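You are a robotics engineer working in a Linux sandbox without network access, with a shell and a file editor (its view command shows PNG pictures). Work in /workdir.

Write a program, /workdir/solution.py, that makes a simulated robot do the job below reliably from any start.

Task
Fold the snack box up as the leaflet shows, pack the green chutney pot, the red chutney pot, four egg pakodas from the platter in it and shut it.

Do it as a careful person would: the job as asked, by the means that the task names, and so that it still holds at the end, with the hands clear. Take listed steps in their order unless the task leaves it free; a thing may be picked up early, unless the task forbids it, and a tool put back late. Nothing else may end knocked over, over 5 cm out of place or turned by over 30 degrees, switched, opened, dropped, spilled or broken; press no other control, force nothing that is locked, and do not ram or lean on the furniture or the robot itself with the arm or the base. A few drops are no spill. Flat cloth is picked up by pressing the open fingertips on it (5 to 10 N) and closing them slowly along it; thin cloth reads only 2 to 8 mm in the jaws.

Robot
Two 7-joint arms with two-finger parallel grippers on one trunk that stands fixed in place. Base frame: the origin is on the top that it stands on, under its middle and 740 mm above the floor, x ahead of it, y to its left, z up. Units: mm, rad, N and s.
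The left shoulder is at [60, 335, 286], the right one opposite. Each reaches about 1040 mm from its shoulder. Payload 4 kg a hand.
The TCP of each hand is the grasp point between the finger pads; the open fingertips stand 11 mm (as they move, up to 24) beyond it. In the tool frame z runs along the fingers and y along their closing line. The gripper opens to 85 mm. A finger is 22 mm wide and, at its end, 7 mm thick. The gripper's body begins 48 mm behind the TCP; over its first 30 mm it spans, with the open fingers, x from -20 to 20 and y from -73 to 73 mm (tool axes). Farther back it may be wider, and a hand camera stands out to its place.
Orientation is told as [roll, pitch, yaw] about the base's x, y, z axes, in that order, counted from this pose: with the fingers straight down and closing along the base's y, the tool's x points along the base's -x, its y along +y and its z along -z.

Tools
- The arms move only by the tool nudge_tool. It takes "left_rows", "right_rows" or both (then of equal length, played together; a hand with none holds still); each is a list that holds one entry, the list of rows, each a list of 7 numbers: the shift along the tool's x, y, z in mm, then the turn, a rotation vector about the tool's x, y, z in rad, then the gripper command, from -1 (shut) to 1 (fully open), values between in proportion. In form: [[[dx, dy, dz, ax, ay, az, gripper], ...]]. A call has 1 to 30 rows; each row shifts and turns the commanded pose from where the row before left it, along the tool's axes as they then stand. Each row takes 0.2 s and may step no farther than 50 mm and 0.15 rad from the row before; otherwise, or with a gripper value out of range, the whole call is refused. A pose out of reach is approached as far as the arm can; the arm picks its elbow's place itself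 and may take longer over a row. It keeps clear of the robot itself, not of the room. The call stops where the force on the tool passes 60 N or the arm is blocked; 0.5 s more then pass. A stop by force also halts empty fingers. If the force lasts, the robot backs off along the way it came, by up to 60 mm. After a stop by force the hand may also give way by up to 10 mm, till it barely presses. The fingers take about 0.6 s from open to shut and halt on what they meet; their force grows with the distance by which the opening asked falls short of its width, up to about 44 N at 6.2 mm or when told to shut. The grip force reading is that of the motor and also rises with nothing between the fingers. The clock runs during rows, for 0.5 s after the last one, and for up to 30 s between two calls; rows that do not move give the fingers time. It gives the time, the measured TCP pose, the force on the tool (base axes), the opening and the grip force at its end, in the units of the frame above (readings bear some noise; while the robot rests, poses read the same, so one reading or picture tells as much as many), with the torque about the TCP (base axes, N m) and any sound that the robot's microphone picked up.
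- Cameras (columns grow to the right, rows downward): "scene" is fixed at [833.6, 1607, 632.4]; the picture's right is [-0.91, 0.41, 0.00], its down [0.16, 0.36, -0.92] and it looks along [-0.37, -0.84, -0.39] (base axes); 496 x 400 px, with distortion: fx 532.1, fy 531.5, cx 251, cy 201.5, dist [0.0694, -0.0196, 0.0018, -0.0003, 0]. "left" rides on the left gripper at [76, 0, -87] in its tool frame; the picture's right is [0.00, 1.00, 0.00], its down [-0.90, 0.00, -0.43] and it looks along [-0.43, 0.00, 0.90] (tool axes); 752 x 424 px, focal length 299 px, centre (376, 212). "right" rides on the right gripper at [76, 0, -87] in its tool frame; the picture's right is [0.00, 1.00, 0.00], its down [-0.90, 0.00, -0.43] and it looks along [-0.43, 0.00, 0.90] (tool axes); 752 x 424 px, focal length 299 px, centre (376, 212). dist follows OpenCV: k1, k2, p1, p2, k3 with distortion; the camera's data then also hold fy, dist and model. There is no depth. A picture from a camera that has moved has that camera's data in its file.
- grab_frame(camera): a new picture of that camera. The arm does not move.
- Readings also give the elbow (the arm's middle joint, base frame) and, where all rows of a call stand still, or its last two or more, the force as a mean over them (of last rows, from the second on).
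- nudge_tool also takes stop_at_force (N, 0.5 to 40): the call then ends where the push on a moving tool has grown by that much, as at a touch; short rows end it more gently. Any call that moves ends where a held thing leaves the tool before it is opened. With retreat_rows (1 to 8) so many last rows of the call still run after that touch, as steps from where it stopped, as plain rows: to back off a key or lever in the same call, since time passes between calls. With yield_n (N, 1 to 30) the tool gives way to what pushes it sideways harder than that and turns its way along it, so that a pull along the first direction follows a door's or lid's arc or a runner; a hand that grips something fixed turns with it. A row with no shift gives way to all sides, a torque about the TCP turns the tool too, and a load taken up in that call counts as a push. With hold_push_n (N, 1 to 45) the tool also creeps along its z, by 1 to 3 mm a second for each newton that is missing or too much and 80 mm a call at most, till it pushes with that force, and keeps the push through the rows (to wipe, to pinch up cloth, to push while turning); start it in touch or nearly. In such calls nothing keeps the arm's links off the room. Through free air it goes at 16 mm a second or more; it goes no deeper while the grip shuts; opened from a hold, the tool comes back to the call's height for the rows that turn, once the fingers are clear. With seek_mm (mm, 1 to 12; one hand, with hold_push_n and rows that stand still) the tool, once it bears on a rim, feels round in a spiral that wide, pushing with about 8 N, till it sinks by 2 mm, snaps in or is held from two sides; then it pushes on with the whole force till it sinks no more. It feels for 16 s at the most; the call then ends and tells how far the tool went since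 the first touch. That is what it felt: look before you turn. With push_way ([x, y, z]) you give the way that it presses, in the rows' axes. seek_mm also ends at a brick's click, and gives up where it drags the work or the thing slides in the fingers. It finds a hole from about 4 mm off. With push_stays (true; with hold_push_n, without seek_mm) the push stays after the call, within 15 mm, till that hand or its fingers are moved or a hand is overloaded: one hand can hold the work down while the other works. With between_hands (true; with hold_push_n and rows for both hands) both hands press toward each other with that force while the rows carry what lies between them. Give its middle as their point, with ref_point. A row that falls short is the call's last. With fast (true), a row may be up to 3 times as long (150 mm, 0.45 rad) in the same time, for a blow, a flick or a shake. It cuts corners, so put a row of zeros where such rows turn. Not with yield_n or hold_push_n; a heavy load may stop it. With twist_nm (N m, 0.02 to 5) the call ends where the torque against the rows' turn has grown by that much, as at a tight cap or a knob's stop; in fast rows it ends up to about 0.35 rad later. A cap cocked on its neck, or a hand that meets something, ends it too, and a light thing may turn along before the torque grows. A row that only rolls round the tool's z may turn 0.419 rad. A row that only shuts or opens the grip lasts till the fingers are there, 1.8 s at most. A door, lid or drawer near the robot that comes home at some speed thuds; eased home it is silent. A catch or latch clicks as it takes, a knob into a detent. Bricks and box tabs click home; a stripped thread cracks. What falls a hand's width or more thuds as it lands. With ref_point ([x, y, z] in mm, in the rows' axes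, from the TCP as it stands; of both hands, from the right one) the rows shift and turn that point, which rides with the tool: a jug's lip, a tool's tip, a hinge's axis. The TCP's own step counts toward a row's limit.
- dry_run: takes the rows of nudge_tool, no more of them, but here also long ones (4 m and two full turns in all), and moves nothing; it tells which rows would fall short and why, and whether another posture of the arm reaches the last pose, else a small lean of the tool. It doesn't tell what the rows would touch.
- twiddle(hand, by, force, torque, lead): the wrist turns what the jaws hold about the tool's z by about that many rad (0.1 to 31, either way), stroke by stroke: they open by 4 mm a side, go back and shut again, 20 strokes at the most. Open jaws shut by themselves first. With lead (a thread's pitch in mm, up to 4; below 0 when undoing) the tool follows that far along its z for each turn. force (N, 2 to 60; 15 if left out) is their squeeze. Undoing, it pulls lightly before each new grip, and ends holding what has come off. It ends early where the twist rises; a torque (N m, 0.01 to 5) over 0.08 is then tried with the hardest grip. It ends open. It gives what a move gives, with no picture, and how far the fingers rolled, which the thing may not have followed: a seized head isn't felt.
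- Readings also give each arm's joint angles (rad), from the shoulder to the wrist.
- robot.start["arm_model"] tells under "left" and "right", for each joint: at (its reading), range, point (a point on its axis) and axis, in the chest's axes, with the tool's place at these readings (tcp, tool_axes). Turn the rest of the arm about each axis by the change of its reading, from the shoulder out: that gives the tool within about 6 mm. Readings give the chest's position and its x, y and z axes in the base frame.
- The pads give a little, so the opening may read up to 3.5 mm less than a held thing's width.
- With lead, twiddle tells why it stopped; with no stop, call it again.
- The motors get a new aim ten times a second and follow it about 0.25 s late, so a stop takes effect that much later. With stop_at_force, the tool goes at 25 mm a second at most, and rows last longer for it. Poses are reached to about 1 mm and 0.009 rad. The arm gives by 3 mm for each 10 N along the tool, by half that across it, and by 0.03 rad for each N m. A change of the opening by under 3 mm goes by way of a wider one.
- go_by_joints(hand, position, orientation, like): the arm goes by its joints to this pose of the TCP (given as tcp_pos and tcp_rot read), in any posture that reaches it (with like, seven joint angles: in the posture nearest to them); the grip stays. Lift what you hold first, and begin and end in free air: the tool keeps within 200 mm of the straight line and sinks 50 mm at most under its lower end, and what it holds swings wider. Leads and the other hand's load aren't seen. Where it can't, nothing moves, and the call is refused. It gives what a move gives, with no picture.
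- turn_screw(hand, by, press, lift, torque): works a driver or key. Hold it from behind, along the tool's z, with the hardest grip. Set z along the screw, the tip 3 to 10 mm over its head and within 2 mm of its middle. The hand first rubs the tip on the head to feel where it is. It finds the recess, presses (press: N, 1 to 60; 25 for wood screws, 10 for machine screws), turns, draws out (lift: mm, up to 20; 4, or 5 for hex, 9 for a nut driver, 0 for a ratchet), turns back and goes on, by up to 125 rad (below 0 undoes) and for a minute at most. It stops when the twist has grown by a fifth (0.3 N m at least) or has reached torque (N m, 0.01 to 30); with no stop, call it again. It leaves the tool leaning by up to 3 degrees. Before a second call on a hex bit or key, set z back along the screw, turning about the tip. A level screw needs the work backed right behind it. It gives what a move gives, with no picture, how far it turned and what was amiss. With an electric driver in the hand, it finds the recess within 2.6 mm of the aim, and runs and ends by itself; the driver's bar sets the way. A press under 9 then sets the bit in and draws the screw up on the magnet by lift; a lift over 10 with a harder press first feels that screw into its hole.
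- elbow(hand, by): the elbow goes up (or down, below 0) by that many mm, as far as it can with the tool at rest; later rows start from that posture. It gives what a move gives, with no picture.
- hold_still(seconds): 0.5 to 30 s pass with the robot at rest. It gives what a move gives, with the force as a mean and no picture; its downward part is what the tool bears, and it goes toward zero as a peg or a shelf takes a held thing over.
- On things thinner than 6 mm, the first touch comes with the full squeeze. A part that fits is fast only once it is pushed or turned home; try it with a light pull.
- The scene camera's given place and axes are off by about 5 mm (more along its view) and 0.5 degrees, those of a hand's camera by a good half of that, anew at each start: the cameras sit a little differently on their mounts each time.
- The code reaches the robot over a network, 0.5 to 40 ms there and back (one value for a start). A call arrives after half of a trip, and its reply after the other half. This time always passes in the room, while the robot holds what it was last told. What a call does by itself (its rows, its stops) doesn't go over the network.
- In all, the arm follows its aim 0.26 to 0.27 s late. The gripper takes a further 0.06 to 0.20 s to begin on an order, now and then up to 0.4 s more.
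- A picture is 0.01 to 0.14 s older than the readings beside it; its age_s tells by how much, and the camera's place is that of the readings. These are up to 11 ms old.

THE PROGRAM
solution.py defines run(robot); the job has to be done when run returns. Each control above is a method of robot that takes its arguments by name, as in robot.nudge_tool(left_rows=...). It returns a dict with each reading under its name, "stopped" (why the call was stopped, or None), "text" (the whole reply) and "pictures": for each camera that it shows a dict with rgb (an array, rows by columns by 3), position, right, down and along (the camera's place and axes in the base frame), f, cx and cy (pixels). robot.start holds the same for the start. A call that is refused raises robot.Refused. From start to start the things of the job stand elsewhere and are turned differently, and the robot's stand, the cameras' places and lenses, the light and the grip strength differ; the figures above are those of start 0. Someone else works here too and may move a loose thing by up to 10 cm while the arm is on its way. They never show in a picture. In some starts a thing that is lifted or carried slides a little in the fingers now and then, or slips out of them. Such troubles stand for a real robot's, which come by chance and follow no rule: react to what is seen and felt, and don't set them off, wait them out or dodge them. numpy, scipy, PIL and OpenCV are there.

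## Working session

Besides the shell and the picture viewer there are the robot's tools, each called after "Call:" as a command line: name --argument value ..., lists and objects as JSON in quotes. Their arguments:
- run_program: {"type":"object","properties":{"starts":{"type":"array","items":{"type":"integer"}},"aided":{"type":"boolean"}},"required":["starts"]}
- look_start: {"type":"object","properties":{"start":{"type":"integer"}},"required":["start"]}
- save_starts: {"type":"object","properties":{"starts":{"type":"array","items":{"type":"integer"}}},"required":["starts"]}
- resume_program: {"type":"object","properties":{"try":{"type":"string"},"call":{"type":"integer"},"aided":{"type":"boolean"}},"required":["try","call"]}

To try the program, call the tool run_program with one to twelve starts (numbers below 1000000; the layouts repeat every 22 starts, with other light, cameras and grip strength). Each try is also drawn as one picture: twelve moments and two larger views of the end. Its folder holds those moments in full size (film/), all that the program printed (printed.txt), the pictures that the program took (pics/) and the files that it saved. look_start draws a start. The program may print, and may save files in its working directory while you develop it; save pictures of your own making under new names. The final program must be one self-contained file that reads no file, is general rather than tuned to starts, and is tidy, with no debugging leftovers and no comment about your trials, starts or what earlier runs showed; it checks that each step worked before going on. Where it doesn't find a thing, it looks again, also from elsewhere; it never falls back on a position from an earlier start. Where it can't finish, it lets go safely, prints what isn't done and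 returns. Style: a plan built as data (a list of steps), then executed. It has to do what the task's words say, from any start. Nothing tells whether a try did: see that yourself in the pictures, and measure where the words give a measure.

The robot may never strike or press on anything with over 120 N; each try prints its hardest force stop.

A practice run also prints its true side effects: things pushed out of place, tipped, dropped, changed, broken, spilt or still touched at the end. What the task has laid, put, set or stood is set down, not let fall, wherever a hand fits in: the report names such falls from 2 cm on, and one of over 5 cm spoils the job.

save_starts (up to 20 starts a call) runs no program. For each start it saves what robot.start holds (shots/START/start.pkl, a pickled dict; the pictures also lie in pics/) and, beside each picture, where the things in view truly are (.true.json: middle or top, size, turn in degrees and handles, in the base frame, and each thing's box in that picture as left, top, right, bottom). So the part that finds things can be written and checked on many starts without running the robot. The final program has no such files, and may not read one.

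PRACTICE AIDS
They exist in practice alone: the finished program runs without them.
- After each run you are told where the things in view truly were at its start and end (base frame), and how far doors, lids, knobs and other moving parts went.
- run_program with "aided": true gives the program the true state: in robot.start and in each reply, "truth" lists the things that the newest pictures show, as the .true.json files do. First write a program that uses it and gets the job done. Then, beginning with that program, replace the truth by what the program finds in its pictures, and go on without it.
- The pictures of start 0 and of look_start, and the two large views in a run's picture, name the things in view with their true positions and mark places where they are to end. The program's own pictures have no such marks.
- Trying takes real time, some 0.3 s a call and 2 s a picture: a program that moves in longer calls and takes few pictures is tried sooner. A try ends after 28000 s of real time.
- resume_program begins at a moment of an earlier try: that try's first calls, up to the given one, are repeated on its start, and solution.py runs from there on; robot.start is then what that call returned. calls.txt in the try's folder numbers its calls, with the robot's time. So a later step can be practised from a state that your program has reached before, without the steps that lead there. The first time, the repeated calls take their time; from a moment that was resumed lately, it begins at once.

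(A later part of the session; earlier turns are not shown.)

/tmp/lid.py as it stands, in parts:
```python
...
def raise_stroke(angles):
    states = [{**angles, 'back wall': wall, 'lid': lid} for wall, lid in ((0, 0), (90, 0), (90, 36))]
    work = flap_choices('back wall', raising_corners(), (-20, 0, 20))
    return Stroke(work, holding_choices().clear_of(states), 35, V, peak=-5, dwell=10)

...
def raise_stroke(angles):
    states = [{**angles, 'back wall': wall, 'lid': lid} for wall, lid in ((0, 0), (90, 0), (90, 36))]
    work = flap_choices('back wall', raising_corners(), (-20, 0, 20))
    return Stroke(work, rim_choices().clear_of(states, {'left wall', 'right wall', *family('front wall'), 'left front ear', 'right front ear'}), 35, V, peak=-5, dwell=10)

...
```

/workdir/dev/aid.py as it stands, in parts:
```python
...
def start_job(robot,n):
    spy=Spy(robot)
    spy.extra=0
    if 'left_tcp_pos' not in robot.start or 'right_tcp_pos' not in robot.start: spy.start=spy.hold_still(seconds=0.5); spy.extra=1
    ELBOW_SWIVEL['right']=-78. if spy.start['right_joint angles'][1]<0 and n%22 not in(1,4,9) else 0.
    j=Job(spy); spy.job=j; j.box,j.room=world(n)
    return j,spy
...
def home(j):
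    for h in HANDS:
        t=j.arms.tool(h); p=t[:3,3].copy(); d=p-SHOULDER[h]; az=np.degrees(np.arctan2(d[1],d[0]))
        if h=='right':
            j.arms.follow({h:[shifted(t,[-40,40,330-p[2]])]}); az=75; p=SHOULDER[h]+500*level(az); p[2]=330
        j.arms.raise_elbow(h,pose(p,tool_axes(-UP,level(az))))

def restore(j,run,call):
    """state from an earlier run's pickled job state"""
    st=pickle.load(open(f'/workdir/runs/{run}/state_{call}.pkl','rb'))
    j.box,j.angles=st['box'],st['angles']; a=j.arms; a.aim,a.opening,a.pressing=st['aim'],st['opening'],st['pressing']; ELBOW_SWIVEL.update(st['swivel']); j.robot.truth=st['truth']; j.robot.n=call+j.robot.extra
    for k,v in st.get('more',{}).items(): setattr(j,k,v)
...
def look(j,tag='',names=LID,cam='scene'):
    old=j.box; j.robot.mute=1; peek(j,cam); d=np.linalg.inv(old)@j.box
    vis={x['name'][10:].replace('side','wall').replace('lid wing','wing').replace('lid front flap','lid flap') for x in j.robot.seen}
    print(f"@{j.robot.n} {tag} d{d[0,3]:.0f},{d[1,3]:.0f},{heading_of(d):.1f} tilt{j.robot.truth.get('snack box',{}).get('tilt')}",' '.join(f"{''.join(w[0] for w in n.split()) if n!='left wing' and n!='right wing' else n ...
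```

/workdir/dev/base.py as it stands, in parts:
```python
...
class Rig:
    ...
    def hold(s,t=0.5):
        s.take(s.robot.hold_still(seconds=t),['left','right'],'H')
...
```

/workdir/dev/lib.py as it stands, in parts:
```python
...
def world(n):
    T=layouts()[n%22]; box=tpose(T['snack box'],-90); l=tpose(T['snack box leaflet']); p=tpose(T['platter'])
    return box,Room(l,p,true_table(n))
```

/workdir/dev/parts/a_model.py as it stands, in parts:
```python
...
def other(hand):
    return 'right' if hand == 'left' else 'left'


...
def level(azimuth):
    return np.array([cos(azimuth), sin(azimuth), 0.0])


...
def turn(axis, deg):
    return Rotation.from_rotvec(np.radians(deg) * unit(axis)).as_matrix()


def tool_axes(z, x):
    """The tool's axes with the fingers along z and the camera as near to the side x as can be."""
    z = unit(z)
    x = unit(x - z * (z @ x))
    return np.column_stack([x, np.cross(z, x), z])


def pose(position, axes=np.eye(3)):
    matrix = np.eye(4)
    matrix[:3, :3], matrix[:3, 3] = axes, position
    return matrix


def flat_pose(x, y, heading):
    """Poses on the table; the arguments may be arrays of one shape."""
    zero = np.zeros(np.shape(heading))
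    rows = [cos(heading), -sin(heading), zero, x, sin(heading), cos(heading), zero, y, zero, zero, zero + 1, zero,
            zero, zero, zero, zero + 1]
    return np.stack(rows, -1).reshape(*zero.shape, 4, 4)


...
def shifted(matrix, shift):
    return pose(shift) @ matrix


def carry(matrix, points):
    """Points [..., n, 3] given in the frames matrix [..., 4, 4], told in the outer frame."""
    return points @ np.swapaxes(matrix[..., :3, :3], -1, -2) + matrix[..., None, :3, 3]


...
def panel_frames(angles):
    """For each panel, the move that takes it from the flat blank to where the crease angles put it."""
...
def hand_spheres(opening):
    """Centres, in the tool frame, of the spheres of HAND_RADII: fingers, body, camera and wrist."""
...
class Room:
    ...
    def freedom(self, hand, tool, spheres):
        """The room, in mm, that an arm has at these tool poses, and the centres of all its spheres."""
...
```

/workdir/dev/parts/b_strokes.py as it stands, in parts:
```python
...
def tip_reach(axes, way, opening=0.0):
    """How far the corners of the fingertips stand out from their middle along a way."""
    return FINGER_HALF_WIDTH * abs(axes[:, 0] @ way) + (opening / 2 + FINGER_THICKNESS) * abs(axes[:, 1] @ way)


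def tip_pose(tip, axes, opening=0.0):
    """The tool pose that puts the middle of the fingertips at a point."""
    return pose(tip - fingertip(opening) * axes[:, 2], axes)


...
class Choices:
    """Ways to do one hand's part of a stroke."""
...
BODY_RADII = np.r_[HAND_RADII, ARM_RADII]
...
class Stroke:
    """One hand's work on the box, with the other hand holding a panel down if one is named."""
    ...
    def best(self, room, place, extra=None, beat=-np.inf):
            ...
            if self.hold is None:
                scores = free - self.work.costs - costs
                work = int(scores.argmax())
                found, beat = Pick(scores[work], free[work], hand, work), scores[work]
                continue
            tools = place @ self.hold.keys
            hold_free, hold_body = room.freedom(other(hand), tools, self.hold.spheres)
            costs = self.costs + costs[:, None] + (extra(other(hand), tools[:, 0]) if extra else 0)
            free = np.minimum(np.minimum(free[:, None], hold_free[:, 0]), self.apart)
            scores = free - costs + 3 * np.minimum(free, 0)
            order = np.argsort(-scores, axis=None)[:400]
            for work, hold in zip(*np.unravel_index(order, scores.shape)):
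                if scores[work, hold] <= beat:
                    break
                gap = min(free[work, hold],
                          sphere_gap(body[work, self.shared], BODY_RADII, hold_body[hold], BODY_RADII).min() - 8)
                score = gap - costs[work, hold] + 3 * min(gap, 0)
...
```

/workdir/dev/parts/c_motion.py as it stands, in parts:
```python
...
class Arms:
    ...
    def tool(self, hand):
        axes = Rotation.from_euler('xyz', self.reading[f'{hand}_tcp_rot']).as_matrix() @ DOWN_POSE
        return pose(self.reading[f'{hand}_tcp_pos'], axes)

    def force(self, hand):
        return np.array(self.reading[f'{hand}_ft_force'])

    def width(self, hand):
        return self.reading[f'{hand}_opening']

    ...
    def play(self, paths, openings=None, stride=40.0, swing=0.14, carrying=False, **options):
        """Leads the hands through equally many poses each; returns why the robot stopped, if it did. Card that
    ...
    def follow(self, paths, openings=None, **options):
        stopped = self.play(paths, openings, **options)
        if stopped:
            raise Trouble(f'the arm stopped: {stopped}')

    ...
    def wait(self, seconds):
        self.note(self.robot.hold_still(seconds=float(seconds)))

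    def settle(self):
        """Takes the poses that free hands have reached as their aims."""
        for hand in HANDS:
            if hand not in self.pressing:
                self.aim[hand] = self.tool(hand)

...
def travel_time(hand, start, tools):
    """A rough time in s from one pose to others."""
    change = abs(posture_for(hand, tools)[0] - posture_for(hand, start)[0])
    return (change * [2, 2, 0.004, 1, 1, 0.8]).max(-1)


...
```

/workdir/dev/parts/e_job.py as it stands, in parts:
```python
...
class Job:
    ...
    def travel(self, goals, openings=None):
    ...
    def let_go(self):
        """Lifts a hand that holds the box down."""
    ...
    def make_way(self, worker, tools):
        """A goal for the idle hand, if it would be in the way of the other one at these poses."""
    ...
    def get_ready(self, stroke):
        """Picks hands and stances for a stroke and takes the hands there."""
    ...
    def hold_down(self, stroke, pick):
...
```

Call:
resume_program --try "046_start8" --call 207 --aided true

```text
start 8: the program ran to its end; ended at 541 s after 37 calls; force stops 0; side effects: wj box flap is still touched; picture: runs/048_start8/film.png
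truly, at the start (base frame, mm): snack box middle [266.0, 394.0, 2.0], turned 112.0 degrees; green chutney pot middle [663.0, 569.0, 26.0], turned -129.0 degrees; snack box inside top [264.0, 394.0, 3.0], turned 112.0 degrees; red chutney pot middle [614.0, 508.0, 26.0], turned -129.0 degrees; egg pakoda middle [490.0, 610.0, 25.0], turned 121.0 degrees; egg pakoda middle [598.0, 622.0, 25.0], turned -169.0 degrees; egg pakoda middle [540.0, 670.0, 25.0], turned 51.0 degrees; egg pakoda middle [549.0, 562.0, 25.0], turned -99.0 degrees; snack box right front ear middle [334.0, 542.0, 2.0], turned to -0.0 degrees (shut 90.0, open 0.0); platter middle [578.0, 588.0, 6.0], turned -129.0 degrees; snack box inner wall middle [431.0, 459.0, 2.0], turned to -0.0 degrees (shut 90.0, open 0.0); snack box wall top middle [403.0, 449.0, 2.0], turned to -0.0 degrees (shut 90.0, open 0.0); snack box front wall middle [376.0, 438.0, 2.0], turned to -0.0 degrees (shut 90.0, open 0.0); snack box right side middle [224.0, 499.0, 2.0], turned to 0.0 degrees (shut 90.0, open 0.0); snack box left front ear middle [416.0, 332.0, 2.0], turned to -0.0 degrees (shut 90.0, open 0.0); snack box leaflet middle [442.0, 99.0, 133.0], turned -145.0 degrees
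truly, at the end (base frame, mm): snack box middle [443.0, 146.0, 2.0], turned 21.0 degrees; green chutney pot middle [663.0, 569.0, 26.0], turned -129.0 degrees; snack box inside top [443.0, 148.0, 3.0], turned 21.0 degrees; red chutney pot middle [614.0, 508.0, 26.0], turned -129.0 degrees; egg pakoda middle [490.0, 610.0, 25.0], turned 121.0 degrees; egg pakoda middle [598.0, 622.0, 25.0], turned -169.0 degrees; egg pakoda middle [540.0, 670.0, 25.0], turned 51.0 degrees; egg pakoda middle [549.0, 562.0, 25.0], turned -99.0 degrees; snack box wall top middle [475.0, 64.0, 55.0], turned to 77.6 degrees (shut 90.0, open 0.0); snack box lid middle [417.0, 214.0, 125.0], turned to 54.0 degrees (shut 90.0, open 0.0); snack box lid flap middle [440.0, 155.0, 197.0], turned to 72.9 degrees (shut 90.0, open 0.0); snack box inner wall middle [473.0, 67.0, 30.0], turned to 101.5 degrees (shut 90.0, open 0.0); snack box left lid wing middle [348.0, 166.0, 119.0], turned to 89.7 degrees (shut 90.0, open 0.0); snack box front wall middle [476.0, 61.0, 28.0], turned to 89.6 degrees (shut 90.0, open 0.0); snack box right lid wing middle [503.0, 226.0, 119.0], turned to 84.1 degrees (shut 90.0, open 0.0); snack box left side middle [362.0, 115.0, 28.0], turned to 88.6 degrees (shut 90.0, open 0.0)
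truly, parts that move: snack box right front ear turns from 90 (shut) to 0 (open) degrees: -0 at the start, -0 to 89.9 on the way, 89.9 at the end; snack box inner wall turns from 90 (shut) to 0 (open) degrees: -0 at the start, -0 to 101.5 on the way, 101.5 at the end; snack box wall top turns from 90 (shut) to 0 (open) degrees: -0 at the start, -0 to 81.1 on the way, 77.6 at the end; snack box front wall turns from 90 (shut) to 0 (open) degrees: -0 at the start, -0 to 90 on the way, 89.6 at the end; snack box right side turns from 90 (shut) to 0 (open) degrees: 0 at the start, 0 to 91.4 on the way, 88.6 at the end; snack box left front ear turns from 90 (shut) to 0 (open) degrees: -0 at the start, -0 to 89.9 on the way, 89.6 at the end; snack box lid flap turns from 90 (shut) to 0 (open) degrees: 0 at the start, 0 to 112.5 on the way, 72.9 at the end; snack box left side turns from 90 (shut) to 0 (open) degrees: 91.4 at the start, 88.5 to 91.4 on the way, 88.6 at the end
#208 t463 | R 31,-2,9 F-0,-0,1 w50 de3 stopped in row 3 (right hand): the held thing left the tool; the commanded pose is now the measured 
#209 t464 | R 29,-1,80 F-0,0,1 w50 de2 
#210 t466 | L -210,-81,75 F-0,0,-0 w30 de11 | R 26,0,75 F0,1,1 w50 de2 
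#211 t468 | R 28,-0,6 F0,1,2 w50 de2 
#212 t469 | R 27,-1,5 F-0,-0,23 w52 de1 
#213 t473 | L -188,-82,74 F-6,-2,-2 w3 de4 | R 28,-1,5 F-0,-1,25 w52 de1 
@214 12 d2,-1,-0.2 tilt0 l=-28 lwg=90 lw=88 rw=88
#215 t474 | L -139,-82,107 F-6,-2,-7 w3 de10 | R 26,0,6 F2,-2,26 w52 de2 
@216 17 d1,-0,-0.0 tilt1 l=-61 lwg=90 lw=88 rw=88
#217 t476 | L -83,-81,121 F-10,-5,14 w3 de7 | R 26,1,6 F2,-1,24 w52 de2 
@218 22 d-0,0,-0.0 tilt0 l=-11 lwg=91 lw=88
#219 t484 | L -82,-81,121 F-9,-4,12 w3 de7 | R 27,2,6 F4,-1,25 w52 de2 
#220 t487 | L -117,-80,138 F1,1,0 w30 de19 | R 25,2,6 F1,-0,25 w52 de2 
#221 t488 | R 26,2,8 F-1,-0,1 w50 de2 stopped in row 3 (right hand): the held thing left the tool; the commanded pose is now the measured 
#222 t489 | R 24,0,81 F-1,1,-1 w50 de1 
@223 released d0,-0,-0.8 tilt0 lwg=90 lw=88 rw=88
Pick(score=np.float64(16.984523874540294), room=np.float64(22.0), hand='left', work=np.int64(11), hold=np.int64(0))
#224 t493 | L -332,-1,132 F1,-0,-0 w0 de25 | R 163,0,85 F-1,-1,0 w0 de21 
#225 t496 | L -286,-1,96 F-0,0,-0 w0 de31 
@226 6 d1,-0,-0.2 tilt0 l=-4 lwg=90 lf=48
#227 t497 | L -235,-1,156 F0,-0,0 w0 de28 
@228 10 d-0,0,-0.0 tilt0 l=2 lwg=90 lf=48
#229 t500 | L -19,-2,174 F-1,-0,0 w0 de37 
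@230 21 d74,0,1.0 tilt0 l=56 lwg=90 lf=48
#231 t502 | L -52,2,105 F-7,-1,15 w0 de50 
@232 30 d35,3,5.1 tilt0 bw=65 l=58 lwg=90 rwg=84
#233 t504 | R 88,-0,60 F0,-0,-1 w0 de25 
@234 tucked d9,-0,1.6 tilt0 bw=65 l=57 rwg=83
#235 t506 | L -89,7,75 F-0,-1,0 w0 de58 
@236 33 d18,-1,-0.7 tilt0 rbe=88 bw=65 l=57
#237 t507 | R 138,-0,85 F-1,0,0 w0 de33 
#238 t508 | L 25,3,58 F-16,2,10 w0 de78 
@239 down d124,1,3.3 tilt0 lbe=90 rbe=90 bw=90 l=23 lwg=90 rwg=84 lf=102
#240 t519 | L -97,6,59 F-11,2,11 w0 de79 | R 16,-1,89 F5,-1,5 w0 de34 
#241 t521 | L -232,19,110 F0,-0,0 w0 de52 
@242 released d3,-1,0.7 tilt0 l=54 lwg=90 rwg=84 lf=73 lw=89
#243 t541 | L -235,23,110 F-0,0,-0 w0 de51 | R 11,-2,85 F-0,0,0 w0 de33 
@244  d-0,-0,0.0 tilt0 l=54 lwg=90 rwg=84 lf=73 lw=89 rw=89
```

```bash
cd /workdir; cat > solution.py <<'E'
exec(open('/workdir/dev/aid.py').read()); exec(open('/tmp/lid.py').read())
def run(robot):
    j,spy=start_job(robot,8); restore(j,'046_start8',207); a=j.arms; spy.quiet=1
    s=raise_stroke(j.angles); pick=j.get_ready(s); j.hold_down(s,pick)
    hand,path,op=pick.hand,j.box@s.work.paths[pick.work],s.work.openings
    a.play({hand:path[:4]},{hand:op[:4]})
    for o in (8,4.5,3.5,3.0,2.6,2.2,1.8,0,2.0,2.5,3.0,3.5,10,2.5,2.5):
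        a.play({hand:path[[3]*5]},{hand:o}); print(o,a.reading[hand+'_finger_force'],a.width(hand))
    spy.quiet=0
    for p,q in ((7,12),(12,17),(17,22)):
        a.play({hand:path[p:q]},{hand:2.5}); print(a.reading[hand+'_finger_force'],a.width(hand)); look(j,f'{q}',cam=hand)
E
```

```text
(no output)
```

Call:
resume_program --try "046_start8" --call 207 --aided true

```text
start 8: the program ran to its end; ended at 499 s after 27 calls; force stops 0; side effects: wj box is still touched; wj box left dust is still touched; picture: runs/049_start8/film.png
truly, at the start (base frame, mm): snack box middle [266.0, 394.0, 2.0], turned 112.0 degrees; green chutney pot middle [663.0, 569.0, 26.0], turned -129.0 degrees; snack box inside top [264.0, 394.0, 3.0], turned 112.0 degrees; red chutney pot middle [614.0, 508.0, 26.0], turned -129.0 degrees; egg pakoda middle [490.0, 610.0, 25.0], turned 121.0 degrees; egg pakoda middle [598.0, 622.0, 25.0], turned -169.0 degrees; egg pakoda middle [540.0, 670.0, 25.0], turned 51.0 degrees; egg pakoda middle [549.0, 562.0, 25.0], turned -99.0 degrees; snack box right front ear middle [334.0, 542.0, 2.0], turned to -0.0 degrees (shut 90.0, open 0.0); platter middle [578.0, 588.0, 6.0], turned -129.0 degrees; snack box inner wall middle [431.0, 459.0, 2.0], turned to -0.0 degrees (shut 90.0, open 0.0); snack box wall top middle [403.0, 449.0, 2.0], turned to -0.0 degrees (shut 90.0, open 0.0); snack box front wall middle [376.0, 438.0, 2.0], turned to -0.0 degrees (shut 90.0, open 0.0); snack box right side middle [224.0, 499.0, 2.0], turned to 0.0 degrees (shut 90.0, open 0.0); snack box left front ear middle [416.0, 332.0, 2.0], turned to -0.0 degrees (shut 90.0, open 0.0); snack box leaflet middle [442.0, 99.0, 133.0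], turned -145.0 degrees
truly, at the end (base frame, mm): snack box middle [376.0, 401.0, 1.0], turned 11.0 degrees; green chutney pot middle [663.0, 569.0, 26.0], turned -129.0 degrees; snack box inside top [376.0, 403.0, 3.0], turned 11.0 degrees; red chutney pot middle [614.0, 508.0, 26.0], turned -129.0 degrees; egg pakoda middle [490.0, 610.0, 25.0], turned 121.0 degrees; egg pakoda middle [598.0, 622.0, 25.0], turned -169.0 degrees; egg pakoda middle [540.0, 670.0, 25.0], turned 51.0 degrees; egg pakoda middle [549.0, 562.0, 25.0], turned -99.0 degrees; snack box left lid wing middle [280.0, 470.0, 147.0], turned to 91.4 degrees (shut 90.0, open 0.0); snack box inner wall middle [391.0, 318.0, 30.0], turned to 100.6 degrees (shut 90.0, open 0.0); snack box front wall middle [393.0, 311.0, 28.0], turned to 89.6 degrees (shut 90.0, open 0.0); snack box wall top middle [392.0, 314.0, 55.0], turned to 78.5 degrees (shut 90.0, open 0.0); snack box left front ear middle [335.0, 304.0, 29.0], turned to 89.9 degrees (shut 90.0, open 0.0); snack box lid middle [357.0, 504.0, 140.0], turned to -9.3 degrees (shut 90.0, open 0.0); snack box left side middle [290.0, 385.0, 28.0], turned to 88.5 degrees (shut 90.0, open 0.0); snack box right side middle [462.0, 417.0, 28.0], turned to 88.5 degrees (shut 90.0, open 0.0)
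truly, parts that move: snack box right front ear turns from 90 (shut) to 0 (open) degrees: -0 at the start, -0 to -0 on the way, -0 at the end; snack box inner wall turns from 90 (shut) to 0 (open) degrees: -0 at the start, -0 to 100.6 on the way, 100.6 at the end; snack box wall top turns from 90 (shut) to 0 (open) degrees: -0 at the start, -0 to 78.6 on the way, 78.5 at the end; snack box front wall turns from 90 (shut) to 0 (open) degrees: -0 at the start, -0 to 89.6 on the way, 89.6 at the end; snack box right side turns from 90 (shut) to 0 (open) degrees: 0 at the start, 0 to 88.7 on the way, 88.5 at the end; snack box left front ear turns from 90 (shut) to 0 (open) degrees: -0 at the start, -0 to 89.9 on the way, 89.9 at the end; snack box right back ear turns from 90 (shut) to 0 (open) degrees: 80.9 at the start, 80.9 to 80.9 on the way, 80.9 at the end; snack box left side turns from 90 (shut) to 0 (open) degrees: 89.9 at the start, 88.5 to 89.9 on the way, 88.5 at the end
#208 t463 | R 31,-2,9 F0,-1,1 w50 de5 stopped in row 3 (right hand): the held thing left the tool; the commanded pose is now the measured 
8 0.0 8.0
4.5 0.1 4.4
3.5 0.2 4.4
3.0 0.1 4.4
2.6 0.1 4.4
2.2 37.5 3.1
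1.8 37.6 3.1
0 37.7 3.1
2.0 37.3 3.1
2.5 37.3 3.1
3.0 37.7 3.1
3.5 37.6 3.1
10 0.0 9.9
2.5 12.9 3.1
2.5 12.7 3.1
#229 t496 | L -185,-81,74 F-4,-1,-2 w3 de2 | R 28,0,6 F1,-1,25 w52 de4 
12.7 3.1
@230 12 d3,-2,-0.7 tilt0 l=4 lwg=90 lw=88 rw=88
#231 t498 | L -138,-82,112 F-5,-3,2 w3 de11 | R 24,2,6 F1,-1,25 w52 de3 
12.7 3.1
@232 17 d-1,0,0.5 tilt0 l=2 lwg=91 lw=88 rw=88
#233 t499 | L -81,-81,121 F-6,-3,10 w3 de3 | R 25,2,6 F0,-1,24 w52 de3 
12.3 3.1
@234 22 d-0,0,-0.0 tilt0 l=-9 lwg=91 lw=88 rw=88
```

```bash
cd /workdir; cat >> /tmp/lid.py <<'E'

def shutting_choices():
    """The shut fingers come under the lid's edge from behind and lead it up. They bear on it near its hinge while
    the wings go in, which keeps the back wall upright, and press it home."""
    paths, costs = [], []
    for v, tilt, lean, side in product((0, -25, 25), (15, 25), (0, -12, 12, -24, 24), (1, -1)):
        axes = turn(-V, tilt) @ tool_axes(-cos(lean) * UP - sin(lean) * V, side * U)
        down, ahead = turn(-V, tilt) @ -UP, turn(-V, tilt) @ U
        tips = []
        for wall in np.linspace(16, 82 - tilt, 10):
            edge = carry(panel_frames({'back wall': wall, 'lid': wall / 9})['lid'], np.array([[-318.6, v, 0]]))[0]
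            tips.append(edge + (28 - wall / 10 - tip_reach(axes, down)) * down - FINGER_HALF_WIDTH * ahead)
        tips = [tips[0] + [-36, 0, 90], tips[0] + [-18, 0, 0]] + tips
        for wall, lid, along in [(72, 8, 148), (80, 10, 135), (86, 14, 112), (89, 19, 92)] + [
                (89, lid, min(60 + lid, 128)) for lid in range(24, 94, 4)]:
            frame = panel_frames({'back wall': wall, 'lid': lid})['lid']
            tips.append(carry(frame, np.array([[-145 - along, v, 0]]))[0] - tip_reach(axes, frame[:3, 2]) * frame[:3, 2])
        tips += [tips[-1] + rise * UP for rise in (8, 20, 50)]
        paths.append([tip_pose(tip, axes) for tip in tips])
        costs.append(0.15 * abs(lean) + 0.03 * abs(v) + 0.1 * tilt)
    return Choices(np.array(paths), np.zeros(len(paths[0])), np.array(costs))

def tucking_choices():
    """The shut fingers press on the front wall's top, back off, and push the lid's flap in over that wall."""
    paths, costs = [], []
    for v, lean, side in product((0, -30, 30), (0, -12, 12, -24, 24), (1, -1)):
        axes = turn(V, 15) @ tool_axes(-cos(lean) * UP - sin(lean) * V, side * U)
        tuck = np.array([77 + tip_reach(axes, U), v, 58 + tip_reach(axes, UP)])
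        tips = [[95, v, 55 + 7 * abs(sin(lean))]] + [tuck + [u, 0, z] for u, z in (
            (9, 6), (50, 14), (32, 12), (20, 8), (10, 4), (0, 0), (12, 4), (50, 25))]
        paths.append([tip_pose(np.array(tip), axes) for tip in tips])
        costs.append(0.2 * abs(lean) + 0.03 * abs(v))
    return Choices(np.array(paths), np.zeros(len(paths[0])), np.array(costs))

def shut_stroke(angles):
    return Stroke(shutting_choices(), tucking_choices(), 20)
E
cat > solution.py <<'E'
exec(open('/workdir/dev/aid.py').read()); exec(open('/tmp/lid.py').read())
def run(robot):
    j,spy=start_job(robot,8); restore(j,'049_start8',234); a=j.arms; spy.quiet=1
    s=raise_stroke(j.angles); hand='left'
    P=j.box@s.work.paths; w=np.abs(P[:,21]-a.aim[hand]).reshape(len(P),-1).max(1).argmin(); path=P[w]; op=np.maximum(s.work.openings,2.5)
    a.wait(8)
    a.play({hand:path[22:]},{hand:op[22:]}); j.let_go(); look(j,'released')
    j.angles.update({'back wall':33,'lid':-2}); spy.quiet=0
    s=shut_stroke(j.angles); pick=j.get_ready(s); j.hold_down(s,pick); print(pick)
    hand,path=pick.hand,j.box@s.work.paths[pick.work]; oh=other(hand); tuck=j.box@s.hold.paths[pick.hold]
    for p,q in ((0,16),(16,21)):
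        a.play({hand:path[p:q]}); look(j,str(q))
    del a.pressing[oh]; a.settle(); a.play({oh:tuck[1:3]}); look(j,'off')
    a.play({hand:path[21:29]}); look(j,'72')
    a.play({oh:tuck[3:7]}); look(j,'tucked')
    a.play({hand:path[29:32]}); look(j,'84')
    a.play({oh:tuck[7:]})
    a.play({hand:[*path[32:34],j.box@shifted(s.work.paths[pick.work,33],[3,0,-5])]}); look(j,'down')
    a.wait(10)
    a.play({hand:path[34:]}); look(j,'released'); a.wait(20); look(j,'',cam=hand)
E
```

```text
(no output)
```

Call:
resume_program --try "049_start8" --call 234 --aided true

```text
start 8: the program crashed; ended at 515 s after 5 calls; force stops 0; side effects: wj box left dust is still touched; wj box left side is still touched; wj box lid is still touched; picture: runs/050_start8/film.png
truly, at the start (base frame, mm): snack box middle [266.0, 394.0, 2.0], turned 112.0 degrees; green chutney pot middle [663.0, 569.0, 26.0], turned -129.0 degrees; snack box inside top [264.0, 394.0, 3.0], turned 112.0 degrees; red chutney pot middle [614.0, 508.0, 26.0], turned -129.0 degrees; egg pakoda middle [490.0, 610.0, 25.0], turned 121.0 degrees; egg pakoda middle [598.0, 622.0, 25.0], turned -169.0 degrees; egg pakoda middle [540.0, 670.0, 25.0], turned 51.0 degrees; egg pakoda middle [549.0, 562.0, 25.0], turned -99.0 degrees; snack box right front ear middle [334.0, 542.0, 2.0], turned to -0.0 degrees (shut 90.0, open 0.0); platter middle [578.0, 588.0, 6.0], turned -129.0 degrees; snack box inner wall middle [431.0, 459.0, 2.0], turned to -0.0 degrees (shut 90.0, open 0.0); snack box wall top middle [403.0, 449.0, 2.0], turned to -0.0 degrees (shut 90.0, open 0.0); snack box front wall middle [376.0, 438.0, 2.0], turned to -0.0 degrees (shut 90.0, open 0.0); snack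 box right side middle [224.0, 499.0, 2.0], turned to 0.0 degrees (shut 90.0, open 0.0); snack box left front ear middle [416.0, 332.0, 2.0], turned to -0.0 degrees (shut 90.0, open 0.0); snack box leaflet middle [442.0, 99.0, 133.0], turned -145.0 degrees
truly, at the end (base frame, mm): snack box middle [380.0, 461.0, 67.0], turned 79.0 degrees; green chutney pot middle [663.0, 569.0, 26.0], turned -129.0 degrees; snack box inside top [378.0, 461.0, 68.0], turned 79.0 degrees; red chutney pot middle [614.0, 508.0, 26.0], turned -129.0 degrees; egg pakoda middle [490.0, 610.0, 25.0], turned 121.0 degrees; egg pakoda middle [598.0, 622.0, 25.0], turned -169.0 degrees; egg pakoda middle [540.0, 670.0, 25.0], turned 51.0 degrees; egg pakoda middle [549.0, 562.0, 25.0], turned -99.0 degrees; snack box left lid wing middle [226.0, 391.0, 133.0], turned to 136.4 degrees (shut 90.0, open 0.0); snack box left side middle [354.0, 374.0, 58.0], turned to 88.4 degrees (shut 90.0, open 0.0); snack box left front ear middle [439.0, 374.0, 96.0], turned to 89.9 degrees (shut 90.0, open 0.0); snack box lid middle [226.0, 457.0, 150.0], turned to 28.7 degrees (shut 90.0, open 0.0); snack box wall top middle [439.0, 420.0, 141.0], turned to 76.7 degrees (shut 90.0, open 0.0); snack box inner wall middle [446.0, 428.0, 117.0], turned to 102.3 degrees (shut 90.0, open 0.0); snack box front wall middle [453.0, 426.0, 118.0], turned to 89.6 degrees (shut 90.0, open 0.0); snack box left back ear middle [278.0, 427.0, 42.0], turned to 87.2 degrees (shut 90.0, open 0.0)
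truly, parts that move: snack box right front ear turns from 90 (shut) to 0 (open) degrees: -0 at the start, -0 to -0 on the way, -0 at the end; snack box inner wall turns from 90 (shut) to 0 (open) degrees: -0 at the start, -0 to 102.3 on the way, 102.3 at the end; snack box wall top turns from 90 (shut) to 0 (open) degrees: -0 at the start, -0 to 78.6 on the way, 76.7 at the end; snack box front wall turns from 90 (shut) to 0 (open) degrees: -0 at the start, -0 to 89.6 on the way, 89.6 at the end; snack box right side turns from 90 (shut) to 0 (open) degrees: 0 at the start, 0 to 88.7 on the way, 88.6 at the end; snack box left front ear turns from 90 (shut) to 0 (open) degrees: -0 at the start, -0 to 90 on the way, 89.9 at the end; snack box right back ear turns from 90 (shut) to 0 (open) degrees: 80.9 at the start, 80.9 to 80.9 on the way, 80.9 at the end; snack box left side turns from 90 (shut) to 0 (open) degrees: 89.9 at the start, 88.2 to 89.9 on the way, 88.4 at the end
#236 t512 | L -67,-120,106 F12,-8,-7 w16 de158 | R 19,3,11 F-18,10,18 w64 de4 stopped in row 18 (right hand): the held thing left the tool; the commanded pose is now the measured
#237 t514 | L -25,-136,111 F4,-3,-1 w17 de246 | R 12,6,9 F-4,1,2 w50 de3 stopped in row 6 (left hand): the arm was blocked; the commanded pose is now the measured one stops so far: 1
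#238 t515 | R 25,1,80 F-4,-0,0 w50 de1  stops so far: 1
@239 released d-58,15,68.0 tilt29 lbe=87 l=29 lwg=136 lw=88
Traceback (most recent call last):
  File "solution.py", line 9, in run
    s=shut_stroke(j.angles); pick=j.get_ready(s); j.hold_down(s,pick); print(pick)
                                  ~~~~~~~~~~~^^^
  File "/tmp/built_1000.py", line 1023, in get_ready
    pick = self.choose(stroke)
  File "/tmp/built_1000.py", line 974, in choose
    pick = stroke.best(self.room, self.box, self.effort)
  File "/tmp/built_1000.py", line 599, in best
    sphere_gap(body[work, self.shared], BODY_RADII, hold_body[hold], BODY_RADII).min() - 8)
    ~~~~~~~~~~^^^^^^^^^^^^^^^^^^^^^^^^^^^^^^^^^^^^^^^^^^^^^^^^^^^^^^^^^^^^^^^^^^
  File "/tmp/built_1000.py", line 268, in sphere_gap
    squares = ((first ** 2).sum(-1)[..., :, None] + (second ** 2).sum(-1)[..., None, :]
               ~~~~~~~~~~~~~~~~~~~~~~~~~~~~~~~~~~~^~~~~~~~~~~~~~~~~~~~~~~~~~~~~~~~~~~~~
ValueError: operands could not be broadcast together with shapes (10,22,1) (9,1,22)
```

```bash
cd /workdir; python3 - <<'E'
import re
p='dev/parts/b_strokes.py'; s=open(p).read()
s=s.replace("hold_free[:, 0]), self.apart)","hold_free.min(-1)), self.apart)").replace("hold_body[hold], BODY_RADII)","hold_body[hold, 0], BODY_RADII)")
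open(p,'w').write(s)
s=open('solution.py').read()
s=s.replace("w=np.abs(P[:,21]-a.aim[hand]).reshape","w=(np.abs(P[:,21]-a.aim[hand])*[100,100,100,1]).reshape")
open('solution.py','w').write(s)
E
```

```text
(no output)
```

Call:
resume_program --try "049_start8" --call 234 --aided true

```text
start 8: the program ran to its end; ended at 568 s after 28 calls; force stops 1, the hardest at 63 N; side effects: wj box lid is still touched; picture: runs/051_start8/film.png
truly, at the start (base frame, mm): snack box middle [266.0, 394.0, 2.0], turned 112.0 degrees; green chutney pot middle [663.0, 569.0, 26.0], turned -129.0 degrees; snack box inside top [264.0, 394.0, 3.0], turned 112.0 degrees; red chutney pot middle [614.0, 508.0, 26.0], turned -129.0 degrees; egg pakoda middle [490.0, 610.0, 25.0], turned 121.0 degrees; egg pakoda middle [598.0, 622.0, 25.0], turned -169.0 degrees; egg pakoda middle [540.0, 670.0, 25.0], turned 51.0 degrees; egg pakoda middle [549.0, 562.0, 25.0], turned -99.0 degrees; snack box right front ear middle [334.0, 542.0, 2.0], turned to -0.0 degrees (shut 90.0, open 0.0); platter middle [578.0, 588.0, 6.0], turned -129.0 degrees; snack box inner wall middle [431.0, 459.0, 2.0], turned to -0.0 degrees (shut 90.0, open 0.0); snack box wall top middle [403.0, 449.0, 2.0], turned to -0.0 degrees (shut 90.0, open 0.0); snack box front wall middle [376.0, 438.0, 2.0], turned to -0.0 degrees (shut 90.0, open 0.0); snack box right side middle [224.0, 499.0, 2.0], turned to 0.0 degrees (shut 90.0, open 0.0); snack box left front ear middle [416.0, 332.0, 2.0], turned to -0.0 degrees (shut 90.0, open 0.0); snack box leaflet middle [442.0, 99.0, 133.0], turned -145.0 degrees
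truly, at the end (base frame, mm): snack box middle [390.0, 325.0, 2.0], turned 7.0 degrees; green chutney pot middle [663.0, 569.0, 26.0], turned -129.0 degrees; red chutney pot middle [614.0, 508.0, 26.0], turned -129.0 degrees; egg pakoda middle [490.0, 610.0, 25.0], turned 121.0 degrees; egg pakoda middle [598.0, 622.0, 25.0], turned -169.0 degrees; egg pakoda middle [540.0, 670.0, 25.0], turned 51.0 degrees; egg pakoda middle [549.0, 562.0, 25.0], turned -99.0 degrees; snack box lid middle [386.0, 354.0, 106.0], turned to 60.4 degrees (shut 90.0, open 0.0); snack box wall top middle [400.0, 237.0, 55.0], turned to 77.9 degrees (shut 90.0, open 0.0); snack box inner wall middle [400.0, 241.0, 30.0], turned to 101.2 degrees (shut 90.0, open 0.0); snack box front wall middle [401.0, 234.0, 28.0], turned to 89.6 degrees (shut 90.0, open 0.0); snack box left lid wing middle [307.0, 329.0, 92.0], turned to 89.8 degrees (shut 90.0, open 0.0); snack box lid flap middle [394.0, 291.0, 180.0], turned to -66.6 degrees (shut 90.0, open 0.0); snack box right lid wing middle [471.0, 349.0, 92.0], turned to 86.5 degrees (shut 90.0, open 0.0); snack box back wall middle [378.0, 419.0, 28.0], turned to 82.6 degrees (shut 90.0, open 0.0); snack box right back ear middle [436.0, 420.0, 29.0], turned to 89.0 degrees (shut 90.0, open 0.0)
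truly, parts that move: snack box right front ear turns from 90 (shut) to 0 (open) degrees: -0 at the start, -0 to -0 on the way, -0 at the end; snack box inner wall turns from 90 (shut) to 0 (open) degrees: -0 at the start, -0 to 101.2 on the way, 101.2 at the end; snack box wall top turns from 90 (shut) to 0 (open) degrees: -0 at the start, -0 to 78.5 on the way, 77.9 at the end; snack box front wall turns from 90 (shut) to 0 (open) degrees: -0 at the start, -0 to 90.1 on the way, 89.6 at the end; snack box right side turns from 90 (shut) to 0 (open) degrees: 0 at the start, 0 to 88.6 on the way, 88.6 at the end; snack box left front ear turns from 90 (shut) to 0 (open) degrees: -0 at the start, -0 to 90.5 on the way, 89.6 at the end; snack box left lid wing turns from 90 (shut) to 0 (open) degrees: 91.4 at the start, 89.8 to 91.4 on the way, 89.8 at the end; snack box lid turns from 90 (shut) to 0 (open) degrees: -9.3 at the start, -9.3 to 77.1 on the way, 60.4 at the end
#237 t512 | R 34,-4,8 F2,-0,-5 w50 de2 stopped in row 3 (right hand): the held thing left the tool; the commanded pose is now the measured 
@239 released d1,-1,-0.5 tilt0 lbe=84 lwg=90 lw=89 rw=89
#240 t518 | L -350,0,129 F0,1,1 w0 de28 | R 95,-31,77 F-0,-1,-0 w0 de18 
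#241 t520 | R 94,-29,56 F-0,0,5 w0 de20 
#242 t521 | R 94,-30,55 F0,-3,20 w0 de22 
Pick(score=np.float64(17.056342177778294), room=np.float64(22.0), hand='left', work=np.int64(1), hold=np.int64(10))
#243 t525 | L -74,1,147 F-1,-0,-0 w0 de39 | R 94,-29,55 F-0,-3,19 w0 de22 
@244 16 d-0,-0,-0.5 tilt0 l=17 lwg=90 rwg=84 lf=48
#245 t527 | L -35,1,139 F-1,-1,0 w0 de40 | R 96,-28,55 F1,-3,20 w0 de22 
@246 21 d0,1,-0.0 tilt2 l=37 lwg=90 rwg=84 lf=47
#247 t528 | R 140,-30,60 F1,-0,1 w0 de23 
@248 off d60,-0,1.0 tilt0 l=22 lwg=90 rwg=84 lf=47 lw=89
#249 t530 | L -32,1,102 F-1,0,9 w0 de48 
@250 72 d5,1,-1.2 tilt0 bw=90 l=54 lwg=90 rwg=86 lf=-41
#251 t532 | R 33,-27,46 F13,-1,5 w0 de21 
@252 tucked d-10,3,-0.8 tilt0 l=65 lwg=90 rwg=87 lf=-119 lw=89
#253 t533 | L -27,-2,89 F-16,-7,40 w0 de49 
@254 84 d-1,0,0.0 tilt5 l=76 lwg=90 rwg=87 lf=-127 lw=89
#255 t534 | R 91,-32,68 F4,0,-2 w0 de25 
#256 t535 | L 4,8,73 F-2,0,4 w0 de45 stopped in row 4 (left hand): the force on the tool passed its limit at 63 N (the readings are from  stops so far: 1, the hardest at 63 N
@257 down d35,8,-2.1 tilt0 bw=88 l=77 lwg=90 lf=-79
#258 t546 | L -32,-1,73 F-3,-1,4 w0 de45 | R 79,-29,61 F4,-1,-1 w0 de26  stops so far: 1, the hardest at 63 N
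#259 t547 | L -52,-15,106 F-0,0,1 w0 de40  stops so far: 1, the hardest at 63 N
@260 released d-12,-11,0.1 tilt0 l=60 lwg=90 rwg=87 lf=-67
#261 t568 | L -41,-4,106 F-0,0,0 w0 de43 | R 89,-18,62 F-1,1,0 w0 de26  stops so far: 1, the hardest at 63 N
@262  d0,-0,-0.2 tilt0 bw=83 l=60 lwg=90 rwg=86 lf=-67
```

```bash
cd /workdir; cat > /tmp/t8.py <<'E'
exec(open('/workdir/dev/lib.py').read())
import collections
L=collections.defaultdict(dict)
for f in glob.glob('/workdir/shots/*/pics/*.true.json'):
    n=int(f.split('/')[3])%22
    for x in json.load(open(f))['things']:
        if 'pot' in x['name'] or 'pakoda' in x['name']: L[n][tuple(x['centre'][:2])]=x
for n in sorted(L):
    box,room=world(n); P=np.array([[*k,350] for k in L[n]])
    loc=carry(np.linalg.inv(room.platter),P)[:,:2].round().astype(int)
    print(n,len(P),*[f"{h[0]}{np.linalg.norm(P-SHOULDER[h],axis=1).min():.0f}-{np.linalg.norm(P-SHOULDER[h],axis=1).max():.0f}" for h in HANDS],' '.join(f"{x['name'][0]}{a},{b}" for x,(a,b) in sorted(zip(L[n].values(),loc),key=lambda t:(t[1][1]//30,t[1][0]))), {tuple(x['size']) for x in L[n].values()} if n<3 else '')
E
python3 /tmp/t8.py
```

```text
0 6 l570-707 r1085-1177 e-39,-82 e39,-81 e-39,-6 e39,-5 g-40,78 r39,78 {(46.0, 46.0, 27.0), (42.0, 38.0, 26.0)}
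1 6 l484-579 r121-244 e-39,-81 e39,-82 e-39,-5 e39,-6 g-39,79 r39,78 {(46.0, 46.0, 27.0), (42.0, 38.0, 26.0)}
2 6 l536-620 r994-1146 e-38,-82 e40,-81 e-39,-6 e39,-6 g-39,78 r40,78 {(46.0, 46.0, 27.0), (42.0, 38.0, 26.0)}
3 6 l484-600 r980-1148 e-39,-82 e40,-81 e-39,-7 e38,-6 g-40,77 r37,78 
4 6 l142-308 r556-716 e-39,-81 e39,-82 e-39,-6 e39,-6 g-39,78 r39,78 
5 6 l547-704 r1023-1105 e-39,-82 e39,-82 e-39,-6 e39,-6 g-39,78 r39,78 
6 6 l483-598 r949-1121 e-40,-83 e38,-83 e-39,-6 e39,-6 g-39,78 r39,77 
7 6 l509-682 r918-1095 e-39,-82 e39,-82 e-39,-6 e39,-6 g-38,78 r40,78 
8 6 l517-652 r1007-1111 e-40,-81 e38,-82 e-39,-6 e38,-6 g-39,78 r40,78 
9 6 l135-257 r462-548 e-38,-82 e40,-82 e-39,-6 e39,-6 g-40,78 r39,78 
10 6 l483-647 r947-1120 e-39,-82 e39,-82 e-39,-6 e39,-5 g-40,78 r39,78 
11 6 l558-643 r1030-1180 e-39,-82 e39,-81 e-39,-5 e39,-6 g-39,78 r38,79 
12 6 l461-637 r979-1146 e-38,-82 e40,-82 e-39,-7 e39,-5 g-40,78 r38,78 
13 6 l528-677 r1066-1149 e-40,-82 e38,-82 e-40,-5 e38,-6 g-39,78 r39,78 
14 6 l539-666 r1026-1137 e-39,-82 e39,-82 e-39,-6 e39,-6 g-39,78 r39,78 
15 6 l492-659 r929-1017 e-39,-82 e39,-82 e-39,-6 e39,-6 g-39,78 r39,78 
16 6 l485-656 r920-1083 e-39,-82 e39,-81 e-39,-5 e39,-6 g-38,78 r39,78 
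17 6 l540-647 r997-1129 e-39,-82 e39,-82 e-39,-6 e38,-6 g-39,78 r38,78 
18 6 l498-634 r982-1088 e-40,-82 e38,-81 e-40,-6 e39,-6 g-39,78 r39,78 
19 6 l554-647 r946-1096 e-40,-82 e38,-83 e-39,-6 e39,-7 g-39,78 r39,78 
20 6 l464-560 r953-1092 e-39,-82 e39,-82 e-39,-6 e38,-5 g-40,78 r38,79 
21 6 l495-635 r1000-1096 e-39,-81 e38,-82 e-39,-5 e38,-6 g-39,78 r40,78 
```

```bash
cd /workdir; cat > /tmp/pack.py <<'E'
CARRY_HEIGHT = 72.0     # how high the food is lifted on its way
PATTERNS = {90: [(u, v) for u in (-54, -3, 46) for v in (-34, 34)], 0: [(u, v) for v in (-52, 0, 50) for u in (-36, 32)]}

def food_grip(foot, azimuth, lean):
    """The tool pose round a piece that stands on a point, with the fingers closing along an azimuth."""
    axes = turn(level(azimuth), lean) @ tool_axes(-UP, level(azimuth + 90))
    return pose(foot + 13 * UP - (13.5 - 9 * abs(sin(lean))) * axes[:, 2], axes)

def pack(j, hand, foot, slot, closing, grip):
    a = j.arms
    away = Room(j.room.leaflet, flat_pose(2000., 2000., 0.), j.room.table)
    best = None
    for lean, flip in product((0, 12, -12, 24, -24), (0, 180)):
        put = j.box @ food_grip(np.r_[slot, CARD], closing + flip, lean)
        takes = np.array([food_grip(foot, az, lean) for az in range(0, 360, 15)])
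        free = np.minimum(away.freedom(hand, takes, hand_spheres(62))[0], min(15, away.freedom(hand, put, hand_spheres(54))[0]))
        scores = free - 0.5 * abs(lean) - travel_time(hand, put, takes) - travel_time(hand, a.tool(hand), takes)
        if best is None or scores.max() > best[0]: best = scores.max(), takes[scores.argmax()], put
    _, take, put = best
    j.travel({hand: shifted(take, 62 * UP), **j.make_way(hand, np.array([take, put]))}, {hand: 62})
    a.follow({hand: [shifted(take, 20 * UP), take, take]})
    a.follow({hand: [take] * 4}, {hand: grip}); print('grip', a.width(hand), a.reading[hand + '_finger_force'])
    a.follow({hand: [shifted(take, r * UP) for r in (10, 35, 65)]}, carrying=True)
    a.wait(1); print('load', a.force(hand))
    j.travel({hand: shifted(put, CARRY_HEIGHT * UP)})
    a.follow({hand: [shifted(put, r * UP) for r in (30, 10, 5)]}, carrying=True)
    print(a.play({hand: [shifted(put, r * UP) for r in (2, -1, -4)]}, stop_at_force=2.5), (a.tool(hand) - put)[:3, 3])
    a.settle(); at = a.tool(hand); w = a.width(hand) + 10
    a.follow({hand: [at, at, at, shifted(at, 20 * UP), shifted(at, CARRY_HEIGHT * UP)]}, {hand: w})
E
cat > solution.py <<'E'
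exec(open('/workdir/dev/aid.py').read()); exec(open('/tmp/lid.py').read()); exec(open('/tmp/pack.py').read())
def run(robot):
    j,spy=start_job(robot,8); restore(j,'051_start8',239); a=j.arms; spy.quiet=1
    j.angles.update({'back wall':33,'lid':-2})
    items=[(663,569),(614,508),(490,610),(598,622),(540,670),(549,562)]
    for it,slot,g in zip(items,PATTERNS[90],(43,0,36,0,36,36)):
        pack(j,'left',np.r_[it,12.],slot,90,g)
    look(j,'packed',cam='left')
    for x in spy.seen:
        if 'pot' in x['name'] or 'pakoda' in x['name']: print(x['name'],carry(np.linalg.inv(j.box),np.array([x['centre']]))[0],x['tilt'])
E
```

```text
(no output)
```

Call:
resume_program --try "051_start8" --call 239 --aided true

```text
start 8: the program crashed; ended at 518 s after 1 calls; force stops 1, the hardest at 78 N; side effects: none; picture: runs/052_start8/film.png
truly, at the start (base frame, mm): snack box middle [266.0, 394.0, 2.0], turned 112.0 degrees; green chutney pot middle [663.0, 569.0, 26.0], turned -129.0 degrees; snack box inside top [264.0, 394.0, 3.0], turned 112.0 degrees; red chutney pot middle [614.0, 508.0, 26.0], turned -129.0 degrees; egg pakoda middle [490.0, 610.0, 25.0], turned 121.0 degrees; egg pakoda middle [598.0, 622.0, 25.0], turned -169.0 degrees; egg pakoda middle [540.0, 670.0, 25.0], turned 51.0 degrees; egg pakoda middle [549.0, 562.0, 25.0], turned -99.0 degrees; snack box right front ear middle [334.0, 542.0, 2.0], turned to -0.0 degrees (shut 90.0, open 0.0); platter middle [578.0, 588.0, 6.0], turned -129.0 degrees; snack box inner wall middle [431.0, 459.0, 2.0], turned to -0.0 degrees (shut 90.0, open 0.0); snack box wall top middle [403.0, 449.0, 2.0], turned to -0.0 degrees (shut 90.0, open 0.0); snack box front wall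 middle [376.0, 438.0, 2.0], turned to -0.0 degrees (shut 90.0, open 0.0); snack box right side middle [224.0, 499.0, 2.0], turned to 0.0 degrees (shut 90.0, open 0.0); snack box left front ear middle [416.0, 332.0, 2.0], turned to -0.0 degrees (shut 90.0, open 0.0); snack box leaflet middle [442.0, 99.0, 133.0], turned -145.0 degrees
truly, at the end (base frame, mm): snack box middle [375.0, 400.0, 2.0], turned 10.0 degrees; green chutney pot middle [663.0, 569.0, 26.0], turned -129.0 degrees; snack box inside top [375.0, 401.0, 3.0], turned 10.0 degrees; red chutney pot middle [614.0, 508.0, 26.0], turned -129.0 degrees; egg pakoda middle [490.0, 610.0, 25.0], turned 121.0 degrees; egg pakoda middle [598.0, 622.0, 25.0], turned -169.0 degrees; egg pakoda middle [540.0, 670.0, 25.0], turned 51.0 degrees; egg pakoda middle [549.0, 562.0, 25.0], turned -99.0 degrees; platter middle [578.0, 588.0, 6.0], turned -129.0 degrees; snack box right lid wing middle [422.0, 610.0, 99.0], turned to 83.9 degrees (shut 90.0, open 0.0); snack box right side middle [461.0, 416.0, 28.0], turned to 88.6 degrees (shut 90.0, open 0.0); snack box right back ear middle [416.0, 500.0, 29.0], turned to 84.0 degrees (shut 90.0, open 0.0); snack box leaflet middle [442.0, 99.0, 133.0], turned -145.0 degrees; snack box back wall middle [355.0, 511.0, 17.0], turned to 34.7 degrees (shut 90.0, open 0.0); snack box lid middle [338.0, 604.0, 80.0], turned to -1.0 degrees (shut 90.0, open 0.0); snack box lid flap middle [324.0, 678.0, 149.0], turned to 47.7 degrees (shut 90.0, open 0.0)
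truly, parts that move: snack box right front ear turns from 90 (shut) to 0 (open) degrees: -0 at the start, -0 to -0 on the way, -0 at the end; snack box inner wall turns from 90 (shut) to 0 (open) degrees: -0 at the start, -0 to 100.6 on the way, 100.6 at the end; snack box wall top turns from 90 (shut) to 0 (open) degrees: -0 at the start, -0 to 78.5 on the way, 78.5 at the end; snack box front wall turns from 90 (shut) to 0 (open) degrees: -0 at the start, -0 to 89.6 on the way, 89.6 at the end; snack box right side turns from 90 (shut) to 0 (open) degrees: 0 at the start, 0 to 88.6 on the way, 88.6 at the end; snack box left front ear turns from 90 (shut) to 0 (open) degrees: -0 at the start, -0 to 89.9 on the way, 89.9 at the end; snack box left lid wing turns from 90 (shut) to 0 (open) degrees: 91.4 at the start, 90.4 to 91.4 on the way, 90.4 at the end; snack box lid turns from 90 (shut) to 0 (open) degrees: -9.3 at the start, -9.3 to -1 on the way, -1 at the end
#240 t518 | L -101,306,96 F-1,-1,-1 w62 de41 | R 500,135,192 F-4,0,-0 w50 de11 stopped in row 14 (right hand): the force on the tool passed its limit at 78 N (the readings are fro stops so far: 1, the hardest at 78 N
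Traceback (most recent call last):
  File "solution.py", line 7, in run
    pack(j,'left',np.r_[it,12.],slot,90,g)
    ~~~~^^^^^^^^^^^^^^^^^^^^^^^^^^^^^^^^^^
  File "<string>", line 20, in pack
  File "/tmp/built_1000.py", line 954, in travel
    arms.follow(route, openings, stride=75, swing=0.3, fast=True)
    ~~~~~~~~~~~^^^^^^^^^^^^^^^^^^^^^^^^^^^^^^^^^^^^^^^^^^^^^^^^^^
  File "/tmp/built_1000.py", line 676, in follow
    raise Trouble(f'the arm stopped: {stopped}')
<run_path>.Trouble: the arm stopped: stopped in row 14 (right hand): the force on the tool passed its limit at 78 N (the readings are from after the stop); the commanded pose is now the measured one
```

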